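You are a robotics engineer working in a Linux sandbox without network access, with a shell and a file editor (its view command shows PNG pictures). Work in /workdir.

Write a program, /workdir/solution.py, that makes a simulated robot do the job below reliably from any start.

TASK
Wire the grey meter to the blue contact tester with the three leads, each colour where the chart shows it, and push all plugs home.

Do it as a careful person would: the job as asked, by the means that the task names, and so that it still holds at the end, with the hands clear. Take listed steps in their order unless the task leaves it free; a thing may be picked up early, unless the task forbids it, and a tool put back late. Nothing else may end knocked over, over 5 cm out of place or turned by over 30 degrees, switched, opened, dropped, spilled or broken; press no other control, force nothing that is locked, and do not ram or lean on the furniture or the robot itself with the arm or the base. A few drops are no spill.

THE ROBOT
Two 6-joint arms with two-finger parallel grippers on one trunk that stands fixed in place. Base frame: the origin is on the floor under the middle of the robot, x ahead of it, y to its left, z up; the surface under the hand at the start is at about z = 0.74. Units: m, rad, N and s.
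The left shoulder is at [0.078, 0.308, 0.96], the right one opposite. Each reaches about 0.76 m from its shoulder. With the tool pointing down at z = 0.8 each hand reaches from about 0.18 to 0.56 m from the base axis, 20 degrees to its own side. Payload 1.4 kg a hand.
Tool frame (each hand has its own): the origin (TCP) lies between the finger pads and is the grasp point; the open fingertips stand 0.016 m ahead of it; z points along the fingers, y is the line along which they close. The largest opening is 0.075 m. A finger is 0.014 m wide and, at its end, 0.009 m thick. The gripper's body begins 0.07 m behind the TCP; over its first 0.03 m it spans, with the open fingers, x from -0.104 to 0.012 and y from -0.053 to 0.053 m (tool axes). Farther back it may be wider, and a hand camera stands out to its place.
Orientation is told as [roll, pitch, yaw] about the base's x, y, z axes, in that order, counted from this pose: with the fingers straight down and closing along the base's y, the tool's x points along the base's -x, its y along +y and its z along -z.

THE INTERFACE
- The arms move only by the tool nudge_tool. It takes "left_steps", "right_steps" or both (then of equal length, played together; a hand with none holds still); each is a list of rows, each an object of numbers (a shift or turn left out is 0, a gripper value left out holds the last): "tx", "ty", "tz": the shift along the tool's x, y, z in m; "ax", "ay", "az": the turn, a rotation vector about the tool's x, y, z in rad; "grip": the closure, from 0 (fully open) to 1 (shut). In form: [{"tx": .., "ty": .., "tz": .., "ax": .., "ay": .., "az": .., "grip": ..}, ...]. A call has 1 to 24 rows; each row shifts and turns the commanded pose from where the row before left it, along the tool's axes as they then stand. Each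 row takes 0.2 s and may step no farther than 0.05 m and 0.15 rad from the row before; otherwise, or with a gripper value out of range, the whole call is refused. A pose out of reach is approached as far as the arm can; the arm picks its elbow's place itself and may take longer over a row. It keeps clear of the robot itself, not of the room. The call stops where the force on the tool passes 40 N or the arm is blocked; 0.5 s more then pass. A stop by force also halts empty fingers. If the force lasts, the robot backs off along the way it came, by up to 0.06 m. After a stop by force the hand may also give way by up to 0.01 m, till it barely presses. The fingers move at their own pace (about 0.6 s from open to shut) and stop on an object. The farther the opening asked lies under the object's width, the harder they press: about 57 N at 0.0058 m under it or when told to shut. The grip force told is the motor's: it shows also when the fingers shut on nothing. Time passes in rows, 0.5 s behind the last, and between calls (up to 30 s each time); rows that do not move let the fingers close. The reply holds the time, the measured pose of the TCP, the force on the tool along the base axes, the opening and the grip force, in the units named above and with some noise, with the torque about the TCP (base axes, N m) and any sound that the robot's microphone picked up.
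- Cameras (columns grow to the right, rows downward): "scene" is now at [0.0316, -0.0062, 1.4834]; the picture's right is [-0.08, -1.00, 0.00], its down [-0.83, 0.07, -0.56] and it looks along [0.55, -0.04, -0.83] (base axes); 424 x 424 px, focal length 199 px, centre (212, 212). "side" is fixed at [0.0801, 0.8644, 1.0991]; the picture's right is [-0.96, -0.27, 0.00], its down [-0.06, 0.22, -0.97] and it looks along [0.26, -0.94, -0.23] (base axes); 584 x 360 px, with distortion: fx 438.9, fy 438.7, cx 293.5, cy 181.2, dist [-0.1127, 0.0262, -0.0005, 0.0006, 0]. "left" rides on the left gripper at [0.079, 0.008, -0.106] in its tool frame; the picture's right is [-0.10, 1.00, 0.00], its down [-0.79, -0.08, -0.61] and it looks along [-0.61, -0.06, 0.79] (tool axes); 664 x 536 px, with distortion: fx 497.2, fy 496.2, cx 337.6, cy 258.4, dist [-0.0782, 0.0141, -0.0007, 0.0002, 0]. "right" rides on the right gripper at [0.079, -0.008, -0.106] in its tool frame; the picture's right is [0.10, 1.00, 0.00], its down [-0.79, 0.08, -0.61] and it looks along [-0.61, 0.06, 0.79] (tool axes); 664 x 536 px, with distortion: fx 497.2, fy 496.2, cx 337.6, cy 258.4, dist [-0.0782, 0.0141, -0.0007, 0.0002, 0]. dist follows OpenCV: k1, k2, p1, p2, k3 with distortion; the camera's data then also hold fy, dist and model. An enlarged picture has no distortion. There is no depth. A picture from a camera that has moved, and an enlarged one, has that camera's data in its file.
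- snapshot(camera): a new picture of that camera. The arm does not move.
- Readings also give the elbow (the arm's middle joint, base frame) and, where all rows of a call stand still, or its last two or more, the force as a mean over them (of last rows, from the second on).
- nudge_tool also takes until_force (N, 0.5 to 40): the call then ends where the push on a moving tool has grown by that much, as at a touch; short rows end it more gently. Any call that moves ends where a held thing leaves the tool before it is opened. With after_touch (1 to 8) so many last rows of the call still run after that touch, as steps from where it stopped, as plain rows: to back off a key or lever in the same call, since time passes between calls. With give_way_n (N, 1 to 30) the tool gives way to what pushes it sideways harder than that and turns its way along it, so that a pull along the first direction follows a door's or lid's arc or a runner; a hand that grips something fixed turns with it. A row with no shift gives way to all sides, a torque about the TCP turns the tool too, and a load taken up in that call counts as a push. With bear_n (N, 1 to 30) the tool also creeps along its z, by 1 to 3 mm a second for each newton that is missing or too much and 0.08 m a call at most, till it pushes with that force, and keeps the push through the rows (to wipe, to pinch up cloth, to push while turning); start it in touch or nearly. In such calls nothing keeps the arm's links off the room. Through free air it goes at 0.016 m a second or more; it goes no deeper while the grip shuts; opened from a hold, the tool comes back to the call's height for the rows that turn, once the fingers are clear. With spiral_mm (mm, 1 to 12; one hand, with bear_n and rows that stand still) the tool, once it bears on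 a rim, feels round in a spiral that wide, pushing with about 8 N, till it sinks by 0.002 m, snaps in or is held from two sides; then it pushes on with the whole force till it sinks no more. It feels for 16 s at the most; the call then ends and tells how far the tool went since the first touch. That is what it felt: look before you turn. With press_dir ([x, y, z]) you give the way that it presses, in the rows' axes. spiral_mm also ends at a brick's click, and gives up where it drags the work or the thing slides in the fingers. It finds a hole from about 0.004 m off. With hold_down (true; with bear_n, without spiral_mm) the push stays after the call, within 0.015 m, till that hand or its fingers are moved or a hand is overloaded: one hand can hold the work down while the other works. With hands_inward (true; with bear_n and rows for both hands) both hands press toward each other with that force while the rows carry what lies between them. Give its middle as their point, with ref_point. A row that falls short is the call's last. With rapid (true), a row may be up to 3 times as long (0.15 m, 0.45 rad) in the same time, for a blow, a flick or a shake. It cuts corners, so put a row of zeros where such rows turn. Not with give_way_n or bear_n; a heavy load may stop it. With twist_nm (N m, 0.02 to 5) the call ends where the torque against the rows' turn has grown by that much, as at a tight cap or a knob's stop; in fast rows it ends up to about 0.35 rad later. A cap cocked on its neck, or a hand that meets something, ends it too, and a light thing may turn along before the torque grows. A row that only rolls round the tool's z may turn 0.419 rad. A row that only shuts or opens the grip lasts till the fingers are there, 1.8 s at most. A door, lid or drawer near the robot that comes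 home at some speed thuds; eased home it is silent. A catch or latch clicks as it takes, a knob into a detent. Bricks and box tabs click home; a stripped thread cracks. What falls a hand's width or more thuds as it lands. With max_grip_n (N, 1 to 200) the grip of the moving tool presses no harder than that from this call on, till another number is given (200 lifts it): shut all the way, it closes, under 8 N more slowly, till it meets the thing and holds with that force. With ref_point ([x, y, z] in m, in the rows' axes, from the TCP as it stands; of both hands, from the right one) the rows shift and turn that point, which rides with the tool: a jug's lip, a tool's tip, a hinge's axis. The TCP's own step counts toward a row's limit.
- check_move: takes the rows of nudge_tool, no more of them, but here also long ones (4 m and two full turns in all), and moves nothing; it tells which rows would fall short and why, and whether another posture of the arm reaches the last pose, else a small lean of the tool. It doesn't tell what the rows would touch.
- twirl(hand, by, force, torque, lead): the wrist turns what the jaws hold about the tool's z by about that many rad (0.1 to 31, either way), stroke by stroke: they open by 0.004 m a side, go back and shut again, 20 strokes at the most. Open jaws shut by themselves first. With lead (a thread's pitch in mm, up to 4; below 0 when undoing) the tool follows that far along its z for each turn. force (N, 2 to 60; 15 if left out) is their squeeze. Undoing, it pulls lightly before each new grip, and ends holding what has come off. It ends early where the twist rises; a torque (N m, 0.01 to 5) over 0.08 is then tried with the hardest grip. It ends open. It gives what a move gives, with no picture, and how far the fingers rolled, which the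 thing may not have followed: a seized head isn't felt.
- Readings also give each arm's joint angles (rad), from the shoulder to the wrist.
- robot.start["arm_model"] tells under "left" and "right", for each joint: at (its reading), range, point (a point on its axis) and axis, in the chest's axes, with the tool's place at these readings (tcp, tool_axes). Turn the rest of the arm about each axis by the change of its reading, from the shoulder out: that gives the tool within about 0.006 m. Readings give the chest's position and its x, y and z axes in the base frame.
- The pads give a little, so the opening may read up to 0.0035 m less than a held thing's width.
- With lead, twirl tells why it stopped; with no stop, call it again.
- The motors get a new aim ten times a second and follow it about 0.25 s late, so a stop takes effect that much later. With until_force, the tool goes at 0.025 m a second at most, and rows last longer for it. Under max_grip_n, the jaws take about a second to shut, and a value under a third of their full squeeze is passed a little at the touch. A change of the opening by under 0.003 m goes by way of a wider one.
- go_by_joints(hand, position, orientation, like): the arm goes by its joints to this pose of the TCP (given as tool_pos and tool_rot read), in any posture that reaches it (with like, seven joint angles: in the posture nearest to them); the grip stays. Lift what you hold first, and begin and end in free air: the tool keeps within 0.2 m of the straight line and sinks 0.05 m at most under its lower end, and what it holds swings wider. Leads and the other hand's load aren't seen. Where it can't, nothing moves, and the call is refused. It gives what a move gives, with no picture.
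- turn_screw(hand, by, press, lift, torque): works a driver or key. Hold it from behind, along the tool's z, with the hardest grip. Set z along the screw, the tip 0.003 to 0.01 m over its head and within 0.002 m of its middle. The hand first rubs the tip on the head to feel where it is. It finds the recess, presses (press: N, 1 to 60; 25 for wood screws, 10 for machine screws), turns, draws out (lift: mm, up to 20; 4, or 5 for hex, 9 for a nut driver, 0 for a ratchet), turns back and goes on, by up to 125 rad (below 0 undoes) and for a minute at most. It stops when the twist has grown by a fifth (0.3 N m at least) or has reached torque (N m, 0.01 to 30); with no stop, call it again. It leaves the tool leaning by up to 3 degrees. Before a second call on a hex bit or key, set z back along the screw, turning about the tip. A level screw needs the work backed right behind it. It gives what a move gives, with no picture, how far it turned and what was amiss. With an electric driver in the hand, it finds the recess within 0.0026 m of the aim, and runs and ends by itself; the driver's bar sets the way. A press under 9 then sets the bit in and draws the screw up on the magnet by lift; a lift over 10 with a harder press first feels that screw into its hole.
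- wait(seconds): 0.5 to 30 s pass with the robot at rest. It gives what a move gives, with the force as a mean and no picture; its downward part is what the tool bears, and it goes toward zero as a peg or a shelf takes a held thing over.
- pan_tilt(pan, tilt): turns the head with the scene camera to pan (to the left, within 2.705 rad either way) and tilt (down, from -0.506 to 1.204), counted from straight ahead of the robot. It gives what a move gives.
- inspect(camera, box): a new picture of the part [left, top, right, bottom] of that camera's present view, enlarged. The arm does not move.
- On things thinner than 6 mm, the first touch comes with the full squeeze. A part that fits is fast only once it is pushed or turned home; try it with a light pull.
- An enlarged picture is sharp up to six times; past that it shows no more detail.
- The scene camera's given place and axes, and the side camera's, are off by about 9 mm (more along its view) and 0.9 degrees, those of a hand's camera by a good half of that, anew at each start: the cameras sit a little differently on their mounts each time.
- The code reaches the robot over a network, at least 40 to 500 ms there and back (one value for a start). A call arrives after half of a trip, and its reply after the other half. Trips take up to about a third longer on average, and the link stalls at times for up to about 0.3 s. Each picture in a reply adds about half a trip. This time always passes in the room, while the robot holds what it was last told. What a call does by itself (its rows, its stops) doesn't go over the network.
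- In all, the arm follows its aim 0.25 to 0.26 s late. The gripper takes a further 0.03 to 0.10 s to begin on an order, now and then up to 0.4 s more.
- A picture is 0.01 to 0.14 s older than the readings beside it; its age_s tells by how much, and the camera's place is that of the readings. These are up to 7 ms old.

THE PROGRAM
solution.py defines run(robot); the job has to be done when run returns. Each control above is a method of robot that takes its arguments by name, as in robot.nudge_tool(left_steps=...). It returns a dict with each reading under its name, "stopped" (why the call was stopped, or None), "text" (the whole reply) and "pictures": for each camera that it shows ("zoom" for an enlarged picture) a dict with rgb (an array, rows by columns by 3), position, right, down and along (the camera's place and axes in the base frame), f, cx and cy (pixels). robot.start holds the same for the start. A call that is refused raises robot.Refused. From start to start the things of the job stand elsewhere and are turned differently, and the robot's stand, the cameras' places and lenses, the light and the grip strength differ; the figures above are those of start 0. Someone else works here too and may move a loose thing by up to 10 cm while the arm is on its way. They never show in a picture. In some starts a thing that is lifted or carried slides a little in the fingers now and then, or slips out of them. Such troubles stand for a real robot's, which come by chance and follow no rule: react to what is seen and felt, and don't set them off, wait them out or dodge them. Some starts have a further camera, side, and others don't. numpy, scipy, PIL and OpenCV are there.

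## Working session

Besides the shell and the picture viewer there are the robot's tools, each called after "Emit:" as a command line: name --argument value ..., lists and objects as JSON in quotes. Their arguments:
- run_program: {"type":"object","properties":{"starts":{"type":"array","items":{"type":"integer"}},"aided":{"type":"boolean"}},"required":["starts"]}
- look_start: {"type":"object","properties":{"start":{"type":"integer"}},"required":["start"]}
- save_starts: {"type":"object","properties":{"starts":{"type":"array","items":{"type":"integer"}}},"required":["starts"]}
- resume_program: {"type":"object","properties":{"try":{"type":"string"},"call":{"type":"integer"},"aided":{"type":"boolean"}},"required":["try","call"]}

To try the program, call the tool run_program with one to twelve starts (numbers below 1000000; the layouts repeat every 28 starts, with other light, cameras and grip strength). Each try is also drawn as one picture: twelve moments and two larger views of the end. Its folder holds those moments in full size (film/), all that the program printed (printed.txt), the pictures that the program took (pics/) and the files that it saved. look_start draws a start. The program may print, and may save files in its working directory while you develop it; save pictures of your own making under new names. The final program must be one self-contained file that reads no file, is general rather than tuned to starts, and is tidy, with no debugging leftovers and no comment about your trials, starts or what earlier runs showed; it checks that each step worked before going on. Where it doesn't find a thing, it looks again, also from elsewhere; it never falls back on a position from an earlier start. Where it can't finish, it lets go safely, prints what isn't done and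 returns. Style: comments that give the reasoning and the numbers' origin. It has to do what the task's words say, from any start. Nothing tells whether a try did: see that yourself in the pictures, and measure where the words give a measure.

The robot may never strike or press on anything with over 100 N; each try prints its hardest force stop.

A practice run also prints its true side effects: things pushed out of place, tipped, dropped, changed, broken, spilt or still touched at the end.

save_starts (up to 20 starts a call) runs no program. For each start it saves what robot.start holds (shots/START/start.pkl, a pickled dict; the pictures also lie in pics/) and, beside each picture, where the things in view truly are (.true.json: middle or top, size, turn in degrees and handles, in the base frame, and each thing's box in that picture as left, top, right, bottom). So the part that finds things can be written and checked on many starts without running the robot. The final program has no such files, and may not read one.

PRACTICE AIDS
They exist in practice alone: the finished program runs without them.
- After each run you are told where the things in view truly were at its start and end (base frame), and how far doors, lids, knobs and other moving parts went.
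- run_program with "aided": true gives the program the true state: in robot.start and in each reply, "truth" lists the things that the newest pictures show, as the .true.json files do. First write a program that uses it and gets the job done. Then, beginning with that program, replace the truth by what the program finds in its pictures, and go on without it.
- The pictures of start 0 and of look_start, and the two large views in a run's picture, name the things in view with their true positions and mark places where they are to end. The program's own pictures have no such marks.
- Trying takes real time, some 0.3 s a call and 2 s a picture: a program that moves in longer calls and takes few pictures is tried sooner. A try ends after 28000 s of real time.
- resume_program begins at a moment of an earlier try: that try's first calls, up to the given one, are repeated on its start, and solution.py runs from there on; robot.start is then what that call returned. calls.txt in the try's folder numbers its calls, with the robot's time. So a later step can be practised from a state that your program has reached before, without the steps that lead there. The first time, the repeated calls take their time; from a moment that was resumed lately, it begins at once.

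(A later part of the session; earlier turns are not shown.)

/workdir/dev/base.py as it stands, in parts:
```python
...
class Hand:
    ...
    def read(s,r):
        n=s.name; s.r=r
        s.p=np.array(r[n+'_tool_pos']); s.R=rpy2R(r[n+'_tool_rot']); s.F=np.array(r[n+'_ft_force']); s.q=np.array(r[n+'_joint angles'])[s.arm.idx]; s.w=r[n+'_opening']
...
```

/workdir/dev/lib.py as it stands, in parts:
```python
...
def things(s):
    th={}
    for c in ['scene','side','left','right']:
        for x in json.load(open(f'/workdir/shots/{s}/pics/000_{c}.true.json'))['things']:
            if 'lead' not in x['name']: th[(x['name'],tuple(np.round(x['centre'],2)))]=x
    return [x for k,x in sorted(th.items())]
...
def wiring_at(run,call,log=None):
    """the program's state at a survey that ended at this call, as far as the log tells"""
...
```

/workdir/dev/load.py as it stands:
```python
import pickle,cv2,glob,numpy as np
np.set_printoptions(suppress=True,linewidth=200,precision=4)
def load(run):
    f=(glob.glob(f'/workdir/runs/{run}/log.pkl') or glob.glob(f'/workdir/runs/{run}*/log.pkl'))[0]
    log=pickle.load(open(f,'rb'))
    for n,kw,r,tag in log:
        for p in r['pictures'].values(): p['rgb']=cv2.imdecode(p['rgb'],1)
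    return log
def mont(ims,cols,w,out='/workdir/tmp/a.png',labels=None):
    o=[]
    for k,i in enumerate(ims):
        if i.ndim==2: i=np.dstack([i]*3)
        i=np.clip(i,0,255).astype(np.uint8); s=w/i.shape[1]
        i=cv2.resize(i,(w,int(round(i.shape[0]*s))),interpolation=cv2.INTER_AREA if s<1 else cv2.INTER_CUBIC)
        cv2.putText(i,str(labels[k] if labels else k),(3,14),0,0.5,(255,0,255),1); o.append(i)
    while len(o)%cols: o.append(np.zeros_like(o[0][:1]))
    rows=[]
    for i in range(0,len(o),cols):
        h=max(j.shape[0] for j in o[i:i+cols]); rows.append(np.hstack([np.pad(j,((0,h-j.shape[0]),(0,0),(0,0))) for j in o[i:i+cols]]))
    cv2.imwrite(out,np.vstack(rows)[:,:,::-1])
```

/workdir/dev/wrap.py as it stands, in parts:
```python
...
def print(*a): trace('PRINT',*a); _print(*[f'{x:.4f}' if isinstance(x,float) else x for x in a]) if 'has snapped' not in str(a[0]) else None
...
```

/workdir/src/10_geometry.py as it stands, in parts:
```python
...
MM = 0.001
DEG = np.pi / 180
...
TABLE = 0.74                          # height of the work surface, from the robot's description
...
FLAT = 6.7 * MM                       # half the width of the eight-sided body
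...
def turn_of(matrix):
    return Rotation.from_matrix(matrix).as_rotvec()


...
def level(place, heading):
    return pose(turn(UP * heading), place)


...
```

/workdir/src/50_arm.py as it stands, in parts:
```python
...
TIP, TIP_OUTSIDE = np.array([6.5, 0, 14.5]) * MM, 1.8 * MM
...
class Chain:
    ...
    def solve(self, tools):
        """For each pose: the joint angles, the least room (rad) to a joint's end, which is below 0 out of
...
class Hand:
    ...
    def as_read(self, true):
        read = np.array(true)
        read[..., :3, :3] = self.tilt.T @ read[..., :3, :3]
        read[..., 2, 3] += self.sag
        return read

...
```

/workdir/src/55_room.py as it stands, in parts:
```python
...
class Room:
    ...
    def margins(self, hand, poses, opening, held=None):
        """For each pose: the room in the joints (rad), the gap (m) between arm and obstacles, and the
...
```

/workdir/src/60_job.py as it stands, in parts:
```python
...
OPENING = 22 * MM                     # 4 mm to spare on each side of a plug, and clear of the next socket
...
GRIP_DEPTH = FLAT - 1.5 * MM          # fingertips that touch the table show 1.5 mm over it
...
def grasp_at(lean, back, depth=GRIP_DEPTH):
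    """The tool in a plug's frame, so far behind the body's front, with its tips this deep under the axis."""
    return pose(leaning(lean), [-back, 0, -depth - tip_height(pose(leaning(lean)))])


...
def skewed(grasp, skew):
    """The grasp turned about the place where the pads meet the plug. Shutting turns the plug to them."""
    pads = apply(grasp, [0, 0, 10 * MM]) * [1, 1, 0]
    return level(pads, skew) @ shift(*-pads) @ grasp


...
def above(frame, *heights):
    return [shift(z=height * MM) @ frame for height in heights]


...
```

View /workdir/tmp/a.png

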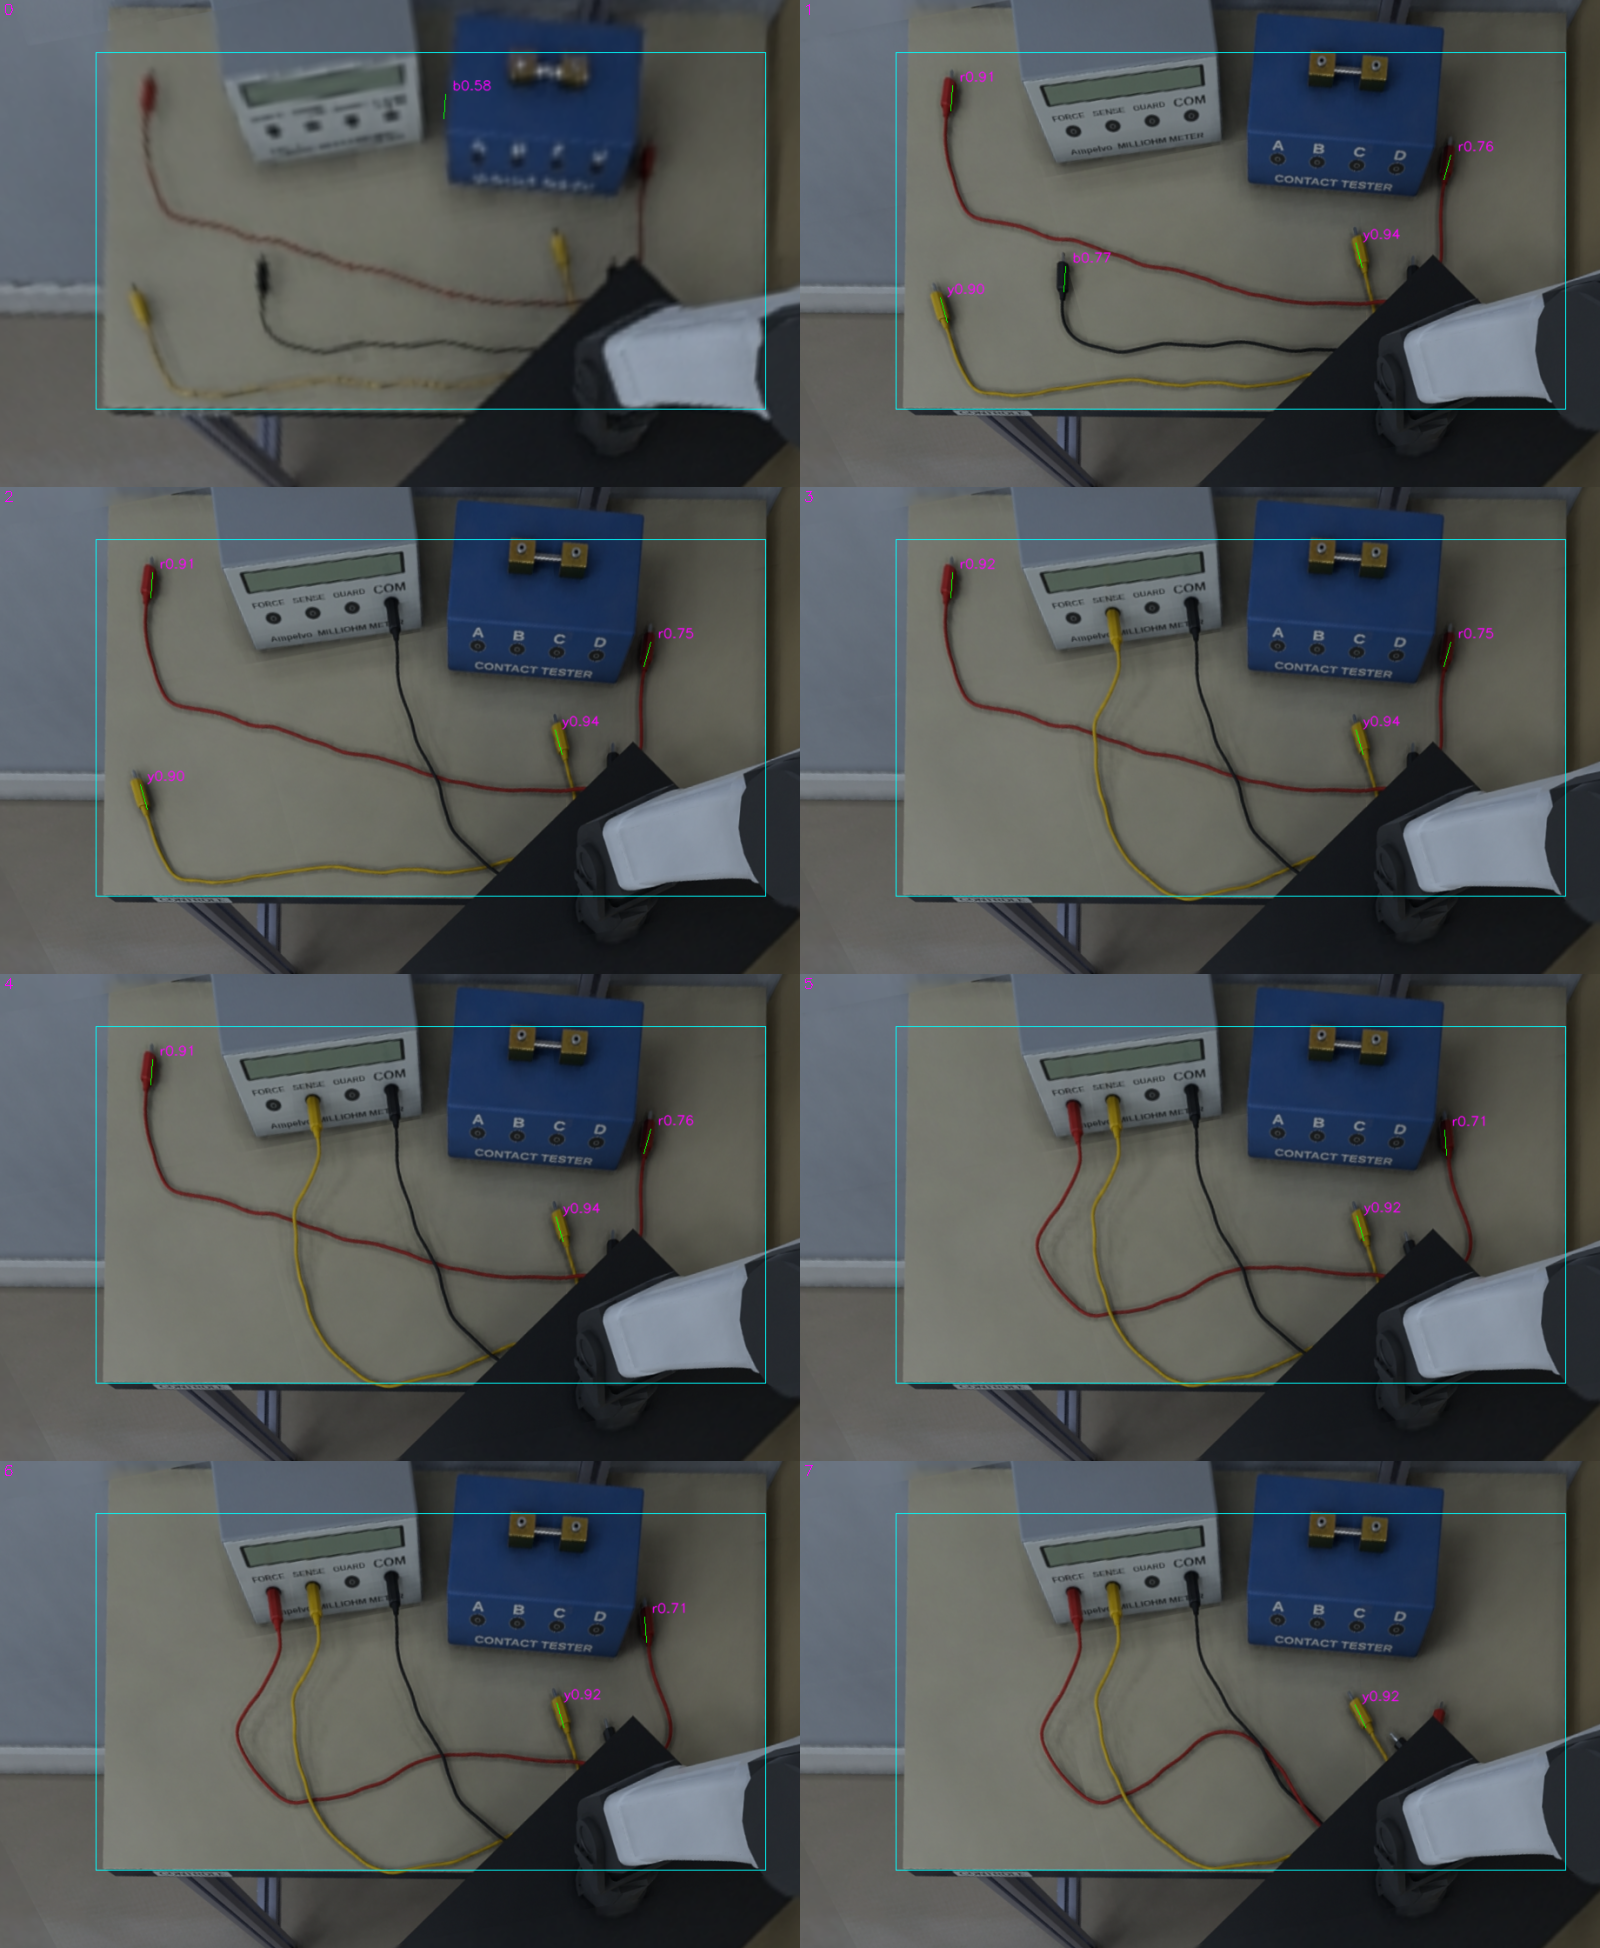

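```bash
cd /workdir && cat > tmp/r1.py <<'E'
exec(open('/workdir/dev/lib.py').read())
W,log=wiring_at('017_start48',698); h=W.hands[0]; room=W.room
print(h.side,h.chain.limits.T, h.chain.lengths, h.chain.wrist, h.chain.points[:2], turn_of(h.tilt)/DEG, h.sag)
for p in [(226,-406,-30),(184,-464,-40),(265,-448,-30)]:
    plug=level([p[0]*MM,p[1]*MM,TABLE+FLAT],p[2]*DEG); print(p)
    for back in (3,14.5):
      for way in (0,180):
        for lean in (-25,-16,-8,0,8,15,30,45):
            row=[]
            for skew in (-60,-40,-20,0,20,40,60):
                g=level([-back*MM,0,0],way*DEG)@grasp_at(lean*DEG,TIP[2]*np.sin(lean*DEG),GRIP_DEPTH)
                P=above(plug@skewed(g,skew*DEG),0,25,50)
                ang,r,_=h.chain.solve(h.as_read(P)); j=np.minimum(ang-h.chain.limits[:,0],h.chain.limits[:,1]-ang).min(0).argmin()
                ro,gap,_=(m.min() for m in room.margins(h,P,OPENING))
                row.append('%s j%d %5.2f %4.0f'%('*' if ro>0.03 and gap>5*MM else ' ',j,ro,gap*1000))
            if any(float(x.split()[-2])>-0.12 and float(x.split()[-1])>-12 for x in row): print(back,way,'%3d'%lean,'|'.join(row))
E
python tmp/r1.py; python tmp/s4.py 017_start48:340,440,470,530,610,698
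```

```text
right [[-2.58 -1.54  0.03 -1.54  0.03 -2.06]
 [ 3.02  2.06  3.05  1.54  3.11  2.06]] [0.26 0.25 0.07] [-0.04 -0.   -0.17] [[ 0.06 -0.3   0.92]
 [ 0.08 -0.31  0.96]] [ 4.32  0.11 -2.24] 0.0031335868649522425
(226, -406, -30)
3 0 -25   j3  0.73  -22|  j3  0.64  -26|  j3  0.59  -20|  j3  0.57  -26|  j3  0.59  -22|  j3  0.65    0|* j3  0.74   10
3 0 -16   j2  0.65  -13|  j2  0.74  -16|  j3  0.74   -8|  j3  0.72  -16|  j3  0.74  -13|  j2  0.73    0|* j2  0.64   15
3 0  -8   j2  0.54   -4|  j2  0.61   -8|  j2  0.65   -4|  j2  0.66   -8|  j2  0.65   -4|  j2  0.60    0|* j2  0.53    9
3 0   0   j2  0.44   -3|  j2  0.48   -2|  j2  0.51   -3|  j2  0.52   -3|  j2  0.51   -2|  j2  0.48   -1|  j2  0.44   -1
3 0   8 * j2  0.36    6|  j2  0.36   -7|  j2  0.37  -17|  j2  0.37  -16|  j2  0.37  -15|  j2  0.37  -15|  j2  0.36   -8
3 0  15 * j2  0.29    5|  j2  0.27  -13|  j2  0.25  -24|  j2  0.25  -24|  j2  0.25  -24|  j2  0.27  -24|  j2  0.30   -5
3 0  30   j2  0.20    4|  j2  0.08  -22|  j2  0.00  -25|  j2 -0.02  -25|  j2  0.01  -25|  j2  0.10  -25|  j2  0.22  -21
3 0  45   j2  0.20    2|  j2 -0.04  -22|  j2 -3.15  -46|  j2 -3.12  -64|  j2 -3.11  -52|  j2  0.00  -25|  j2  0.23  -24
3 180 -25   j2  0.23    1|  j2  0.02  -25|  j2 -3.16  -36|  j2 -3.11  -63|  j2 -3.14  -39|  j2  0.05  -25|  j2  0.25  -25
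3 180 -16   j2  0.21    2|  j5  0.01  -25|  j5 -0.53  -25|  j2 -3.14  -33|  j5 -0.38  -30|  j2  0.07  -25|  j2  0.23  -25
3 180  -8   j2  0.22    3|  j5 -0.12  -25|  j5 -0.61  -25|  j5 -1.02  -25|  j5 -0.50  -25|  j5 -0.03  -25|  j2  0.24  -24
3 180   0   j5  0.16    4|  j5 -0.24  -21|  j5 -0.67  -23|  j5 -1.04  -23|  j5 -0.59  -23|  j5 -0.17  -23|  j5  0.22  -22
3 180   8   j5  0.03    5|  j5 -0.34  -17|  j5 -0.72  -25|  j5 -1.06  -25|  j5 -0.67  -25|  j5 -0.29  -25|  j5  0.08  -23
3 180  15   j5 -0.08    6|  j5 -0.43   -9|  j5 -0.76  -18|  j5 -1.07  -22|  j5 -0.74  -18|  j5 -0.40  -21|  j5 -0.04  -23
14.5 0 -25   j2  0.73  -15|  j3  0.66  -19|  j3  0.61  -14|  j3  0.59  -19|  j3  0.61  -15|  j3  0.67   -2|* j2  0.72   19
14.5 0 -16   j2  0.60   -4|  j2  0.69   -8|  j2  0.74   -2|  j3  0.74   -8|  j2  0.74   -6|  j2  0.68    5|* j2  0.59   16
14.5 0  -8   j2  0.50   -4|  j2  0.56   -0|  j2  0.60   -2|  j2  0.61   -1|  j2  0.60   -2|* j2  0.56    6|* j2  0.49    9
14.5 0   0   j2  0.40   -4|  j2  0.44   -4|  j2  0.46   -3|  j2  0.47   -2|  j2  0.46   -1|  j2  0.43   -1|  j2  0.39   -1
14.5 0   8   j2  0.31   -4|  j2  0.32  -16|  j2  0.33  -17|  j2  0.33  -16|  j2  0.33  -15|  j2  0.32  -15|  j2  0.31  -11
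14.5 0  15   j2  0.25   -5|  j2  0.22  -22|  j2  0.21  -24|  j2  0.20  -24|  j2  0.21  -24|  j2  0.23  -24|  j2  0.25  -11
14.5 0  30   j2  0.16   -6|  j2  0.04  -24|  j2 -0.04  -25|  j2 -0.06  -25|  j2 -0.03  -25|  j2  0.06  -25|  j2  0.18  -24
14.5 0  45   j2  0.17   -8|  j2 -0.07  -24|  j2 -3.14  -55|  j2 -3.10  -74|  j2 -3.17  -58|  j2 -0.03  -25|  j2  0.20  -25
14.5 180 -25   j2  0.20   -9|  j2 -0.01  -25|  j2 -3.15  -44|  j2 -3.10  -73|  j2 -3.11  -44|  j2  0.02  -25|  j2  0.22  -25
14.5 180 -16   j2  0.18   -8|  j2  0.02  -25|  j2 -3.15  -25|  j2 -3.15  -43|  j2 -3.17  -35|  j2  0.04  -25|  j2  0.19  -25
14.5 180  -8   j2  0.18   -7|  j5 -0.09  -25|  j5 -0.59  -25|  j5 -1.02  -25|  j5 -0.48  -25|  j5 -0.00  -25|  j2  0.19  -25
14.5 180   0   j5  0.18   -6|  j5 -0.22  -21|  j5 -0.66  -23|  j5 -1.04  -23|  j5 -0.58  -23|  j5 -0.15  -23|  j2  0.22  -23
14.5 180   8   j5  0.03   -5|  j5 -0.34  -19|  j5 -0.72  -25|  j5 -1.06  -25|  j5 -0.67  -25|  j5 -0.29  -25|  j5  0.09  -24
14.5 180  15   j5 -0.08   -4|  j5 -0.43  -14|  j5 -0.76  -22|  j5 -1.07  -22|  j5 -0.74  -23|  j5 -0.40  -23|  j5 -0.05  -23
(184, -464, -40)
3 0 -25 * j3  0.68   16|  j3  0.61   -4|  j3  0.58  -33|  j3  0.58  -30|  j3  0.62  -34|  j3  0.70  -27|  j2  0.70   -4
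3 0 -16 * j2  0.72   15|  j3  0.76   -4|  j3  0.73  -24|  j3  0.74  -20|  j3  0.77  -24|  j2  0.70  -19|  j2  0.59    3
3 0  -8 * j2  0.60    9|  j2  0.65   -3|  j2  0.68   -8|  j2  0.68   -8|  j2  0.64   -8|  j2  0.58   -8|  j2  0.50   -1
3 0   0   j2  0.48    4|  j2  0.52   -4|  j2  0.53   -4|  j2  0.53   -3|  j2  0.51   -3|  j2  0.47   -3|  j2  0.42  -12
3 0   8   j2  0.38   -9|  j2  0.38  -19|  j2  0.39  -19|  j2  0.39  -18|  j2  0.38  -15|  j2  0.38   -9|  j2  0.36  -15
3 180  30   j5 -0.48  -12|  j5 -0.74  -21|  j5 -0.98  -17|  j5 -0.95  -28|  j5 -0.70  -28|  j5 -0.42  -16|  j5 -0.11   -8
14.5 0 -25 * j3  0.69   11|  j3  0.63    1|  j3  0.60  -29|  j3  0.60  -23|  j3  0.65  -25|  j3  0.72  -18|  j2  0.65   -0
14.5 0 -16 * j2  0.68   11|  j2  0.75    3|  j3  0.75  -19|  j3  0.75  -13|  j2  0.73  -16|  j2  0.65  -10|  j2  0.54   -4
14.5 0  -8 * j2  0.56    9|  j2  0.61    4|  j2  0.63   -8|  j2  0.63   -3|  j2  0.59   -8|  j2  0.53   -2|  j2  0.45  -10
14.5 0   0   j2  0.44   -2|  j2  0.47   -4|  j2  0.49   -4|  j2  0.48   -3|  j2  0.46   -3|  j2  0.43   -3|  j2  0.38  -21
14.5 180  30   j5 -0.49  -20|  j5 -0.75  -21|  j5 -0.99  -21|  j5 -0.94  -28|  j5 -0.69  -26|  j5 -0.42  -18|  j5 -0.11  -11
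(265, -448, -30)
3 0  -8   j2  0.79  -38|  j3  0.82  -38|  j3  0.80  -38|  j3  0.79  -38|  j3  0.81  -38|  j2  0.83  -24|  j2  0.75   -8
3 0   0   j2  0.68  -29|  j2  0.72  -29|  j2  0.75  -29|  j2  0.75  -29|  j2  0.74  -29|  j2  0.70  -20|  j2  0.66   -3
3 0   8   j2  0.58  -17|  j2  0.59  -17|  j2  0.60  -15|  j2  0.60  -17|  j2  0.60  -17|  j2  0.59  -15|  j2  0.58   -5
3 0  15   j2  0.51   -8|  j2  0.48   -8|  j2  0.47   -8|  j2  0.47  -21|  j2  0.48  -21|  j2  0.50   -6|  j2  0.52   -4
3 0  30   j2  0.37    2|  j2  0.27    3|  j2  0.20  -23|  j2  0.19  -25|  j2  0.24  -25|  j2  0.33   -1|  j2  0.45   -3
3 0  45 * j2  0.30   10|* j2  0.09    7|  j2 -0.03  -23|  j2 -0.05  -25|  j2  0.04  -25|  j2  0.21    1|  j2  0.44   -2
3 180 -25 * j5  0.32    6|  j5 -0.15   -4|  j5 -0.70  -24|  j5 -0.87  -24|  j5 -0.31  -24|  j5  0.17  -20|  j2  0.47   -3
3 180 -16 * j5  0.21    5|  j5 -0.23    1|  j5 -0.73  -23|  j5 -0.90  -24|  j5 -0.39  -22|  j5  0.06  -20|  j2  0.45   -4
3 180  -8 * j5  0.12    7|  j5 -0.30    6|  j5 -0.76  -18|  j5 -0.93  -18|  j5 -0.46  -15|  j5 -0.03  -19|  j5  0.35   -4
3 180   0   j5  0.03    4|  j5 -0.37    6|  j5 -0.78   -9|  j5 -0.96   -6|  j5 -0.54   -3|  j5 -0.13  -13|  j5  0.24   -3
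3 180   8   j5 -0.07    7|  j5 -0.44    6|  j5 -0.81   -1|  j5 -0.98   -0|  j5 -0.61    1|  j5 -0.23   -1|  j5  0.13   -2
3 180  15   j5 -0.15    2|  j5 -0.49    5|  j5 -0.83   -5|  j5 -1.00    2|  j5 -0.67    2|  j5 -0.32    1|  j5  0.03   -1
14.5 0 -25   j3  0.64  -37|  j3  0.55  -39|  j3  0.49  -39|  j3  0.48  -39|  j3  0.51  -39|  j3  0.59  -37|  j3  0.71   -5
14.5 0 -16   j3  0.77  -33|  j3  0.70  -36|  j3  0.66  -36|  j3  0.65  -36|  j3  0.68  -36|  j3  0.74  -24|  j2  0.79   -5
14.5 0  -8   j2  0.74  -30|  j2  0.81  -36|  j3  0.81  -30|  j3  0.81  -36|  j3  0.83  -30|  j2  0.78  -14|  j2  0.69   -5
14.5 0   0   j2  0.63  -25|  j2  0.67  -29|  j2  0.70  -22|  j2  0.70  -29|  j2  0.69  -25|  j2  0.65   -9|  j2  0.61   -3
14.5 0   8   j2  0.54  -15|  j2  0.54  -15|  j2  0.55  -15|  j2  0.55  -15|  j2  0.55  -15|  j2  0.54   -5|  j2  0.53   -2
14.5 0  15   j2  0.46   -5|  j2  0.44   -5|  j2  0.42  -16|  j2  0.42  -24|  j2  0.43  -24|  j2  0.45   -1|  j2  0.48   -0
14.5 0  30 * j2  0.33   10|  j2  0.22    3|  j2  0.16  -23|  j2  0.15  -25|  j2  0.19  -25|  j2  0.28    2|  j2  0.40    0
14.5 0  45 * j2  0.26   14|  j2  0.05   -0|  j2 -0.07  -23|  j2 -3.17  -31|  j2 -0.00  -25|  j2  0.18   -8|  j2  0.41   -3
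14.5 180 -25 * j2  0.31   14|  j5 -0.13  -14|  j5 -0.69  -25|  j5 -0.85  -32|  j5 -0.28  -25|  j5  0.21  -25|  j2  0.43   -2
14.5 180 -16 * j5  0.23   13|  j5 -0.21   -9|  j5 -0.72  -25|  j5 -0.89  -25|  j5 -0.37  -25|  j5  0.09  -25|  j2  0.41   -2
14.5 180  -8 * j5  0.13   11|  j5 -0.29   -4|  j5 -0.75  -25|  j5 -0.92  -25|  j5 -0.45  -24|  j5 -0.02  -24|  j5  0.37   -2
14.5 180   0 * j5  0.03   14|  j5 -0.36    2|  j5 -0.78  -19|  j5 -0.95  -16|  j5 -0.53  -13|  j5 -0.12  -21|  j5  0.26   -2
14.5 180   8   j5 -0.07   11|  j5 -0.44    7|  j5 -0.81  -11|  j5 -0.98   -5|  j5 -0.60   -2|  j5 -0.23  -11|  j5  0.14    1
14.5 180  15   j5 -0.16    6|  j5 -0.50    6|  j5 -0.83   -2|  j5 -1.00    2|  j5 -0.66    4|  j5 -0.32    2|  j5  0.04   -1
017_start48 [3, 8, 17, 81, 135, 148, 217, 231, 261, 303, 333, 376, 430, 467, 489, 516, 527, 538, 550, 603, 692]
wall 0.37899999999999995 -0.2700000000000001
wall 0.37899999999999995 -0.2700000000000001
wall 0.37899999999999995 -0.2700000000000001
wall 0.37899999999999995 -0.2700000000000001
wall 0.37899999999999995 -0.2700000000000001
wall 0.37899999999999995 -0.2700000000000001
```

View /workdir/tmp/a.png

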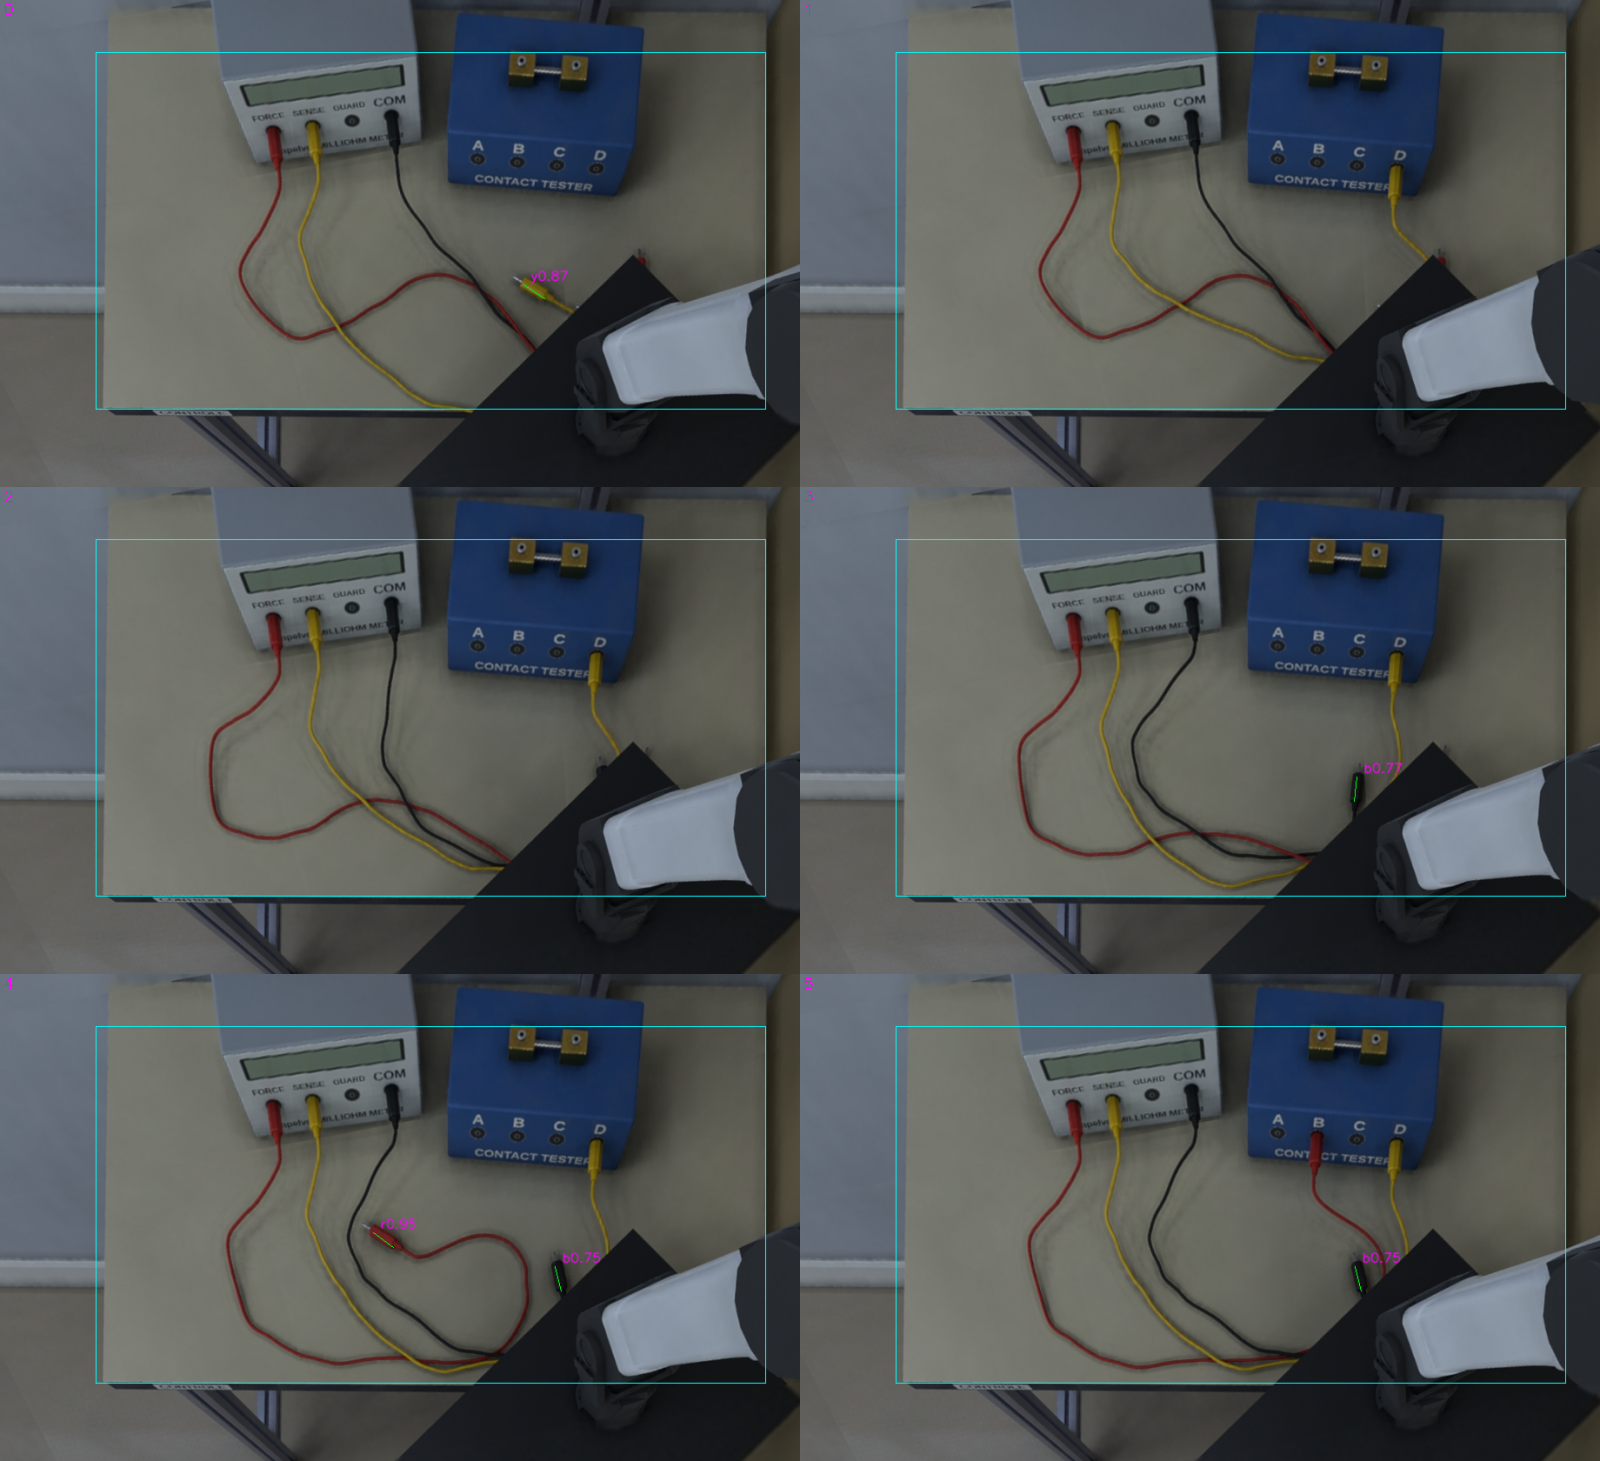

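```bash
cd /workdir && ls tmp/*.py | tr '\n' ' '; python - <<'E'
exec(open('/workdir/dev/lib.py').read())
for t in things(19): print(t)
E
grep -l "things(s)" tmp/*.py; python tmp/s4.py 017_start47:2,7
```

```text
tmp/ba.py tmp/bk0.py tmp/bk1.py tmp/bk2.py tmp/c.py tmp/c1.py tmp/c2.py tmp/c3.py tmp/c4.py tmp/c5.py tmp/cl0.py tmp/cl1.py tmp/d1.py tmp/d2.py tmp/d3.py tmp/d4.py tmp/e17.py tmp/f1.py tmp/fp.py tmp/fp2.py tmp/fp3.py tmp/h1.py tmp/h2.py tmp/h3.py tmp/h4.py tmp/h5.py tmp/hcache.py tmp/hfit.py tmp/k.py tmp/k2.py tmp/m.py tmp/mont.py tmp/p1.py tmp/p20.py tmp/p21.py tmp/p22.py tmp/p23.py tmp/pk.py tmp/pk2.py tmp/pl.py tmp/pl2.py tmp/plan1.py tmp/plan2.py tmp/r1.py tmp/reach.py tmp/reach2.py tmp/s1.py tmp/s2.py tmp/s3.py tmp/s4.py tmp/s5.py tmp/sp.py tmp/sp2.py tmp/t.py tmp/t1.py tmp/t2.py tmp/t3.py tmp/t4.py tmp/tips.py tmp/tips2.py tmp/v.py tmp/w.py {'name': 'black plug', 'centre': [0.372, -0.305, 0.747], 'size': [0.013, 0.013, 0.056], 'yaw': -91.0, 'tilt': 89, 'foot_top_z': [0.74, 0.754], 'box': [270, 97, 289, 163]}
{'name': 'black plug', 'centre': [0.389, 0.104, 0.747], 'size': [0.013, 0.013, 0.056], 'yaw': -90.0, 'tilt': 90, 'foot_top_z': [0.74, 0.753]}
{'name': 'blue contact tester', 'centre': [0.558, -0.221, 0.789], 'size': [0.2, 0.13, 0.098], 'yaw': -105.0, 'tilt': 0, 'foot_top_z': [0.74, 0.838], 'box': [238, 232, 458, 422]}
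{'name': 'grey meter', 'centre': [0.539, 0.014, 0.798], 'size': [0.2, 0.13, 0.117], 'yaw': -88.0, 'tilt': 0, 'foot_top_z': [0.74, 0.857], 'box': [505, 255, 691, 437]}
{'name': 'red plug', 'centre': [0.391, 0.211, 0.747], 'size': [0.013, 0.013, 0.056], 'yaw': -81.0, 'tilt': 90, 'foot_top_z': [0.74, 0.753]}
{'name': 'red plug', 'centre': [0.481, -0.372, 0.747], 'size': [0.013, 0.013, 0.056], 'yaw': -81.0, 'tilt': 90, 'foot_top_z': [0.74, 0.753], 'box': [201, 217, 215, 262]}
{'name': 'yellow plug', 'centre': [0.389, 0.057, 0.747], 'size': [0.013, 0.013, 0.056], 'yaw': -76.0, 'tilt': 90, 'foot_top_z': [0.74, 0.753], 'box': [674, 163, 691, 213]}
{'name': 'yellow plug', 'centre': [0.51, -0.428, 0.747], 'size': [0.013, 0.013, 0.056], 'yaw': -76.0, 'tilt': 90, 'foot_top_z': [0.74, 0.753], 'box': [133, 232, 147, 251]}
tmp/pk.py
tmp/plan1.py
tmp/reach2.py
tmp/s1.py
tmp/t2.py
017_start47 [4, 7, 17, 73, 132, 182, 286, 319, 356, 396, 439, 450, 473, 535, 561, 587, 624, 659, 702, 743, 770, 799, 832, 868, 911, 940, 969, 1008, 1039, 1081, 1124, 1162, 1195, 1224, 1251, 1297, 1324, 1367]
wall 0.377 -0.2720000000000001
wall 0.377 -0.2720000000000001
```

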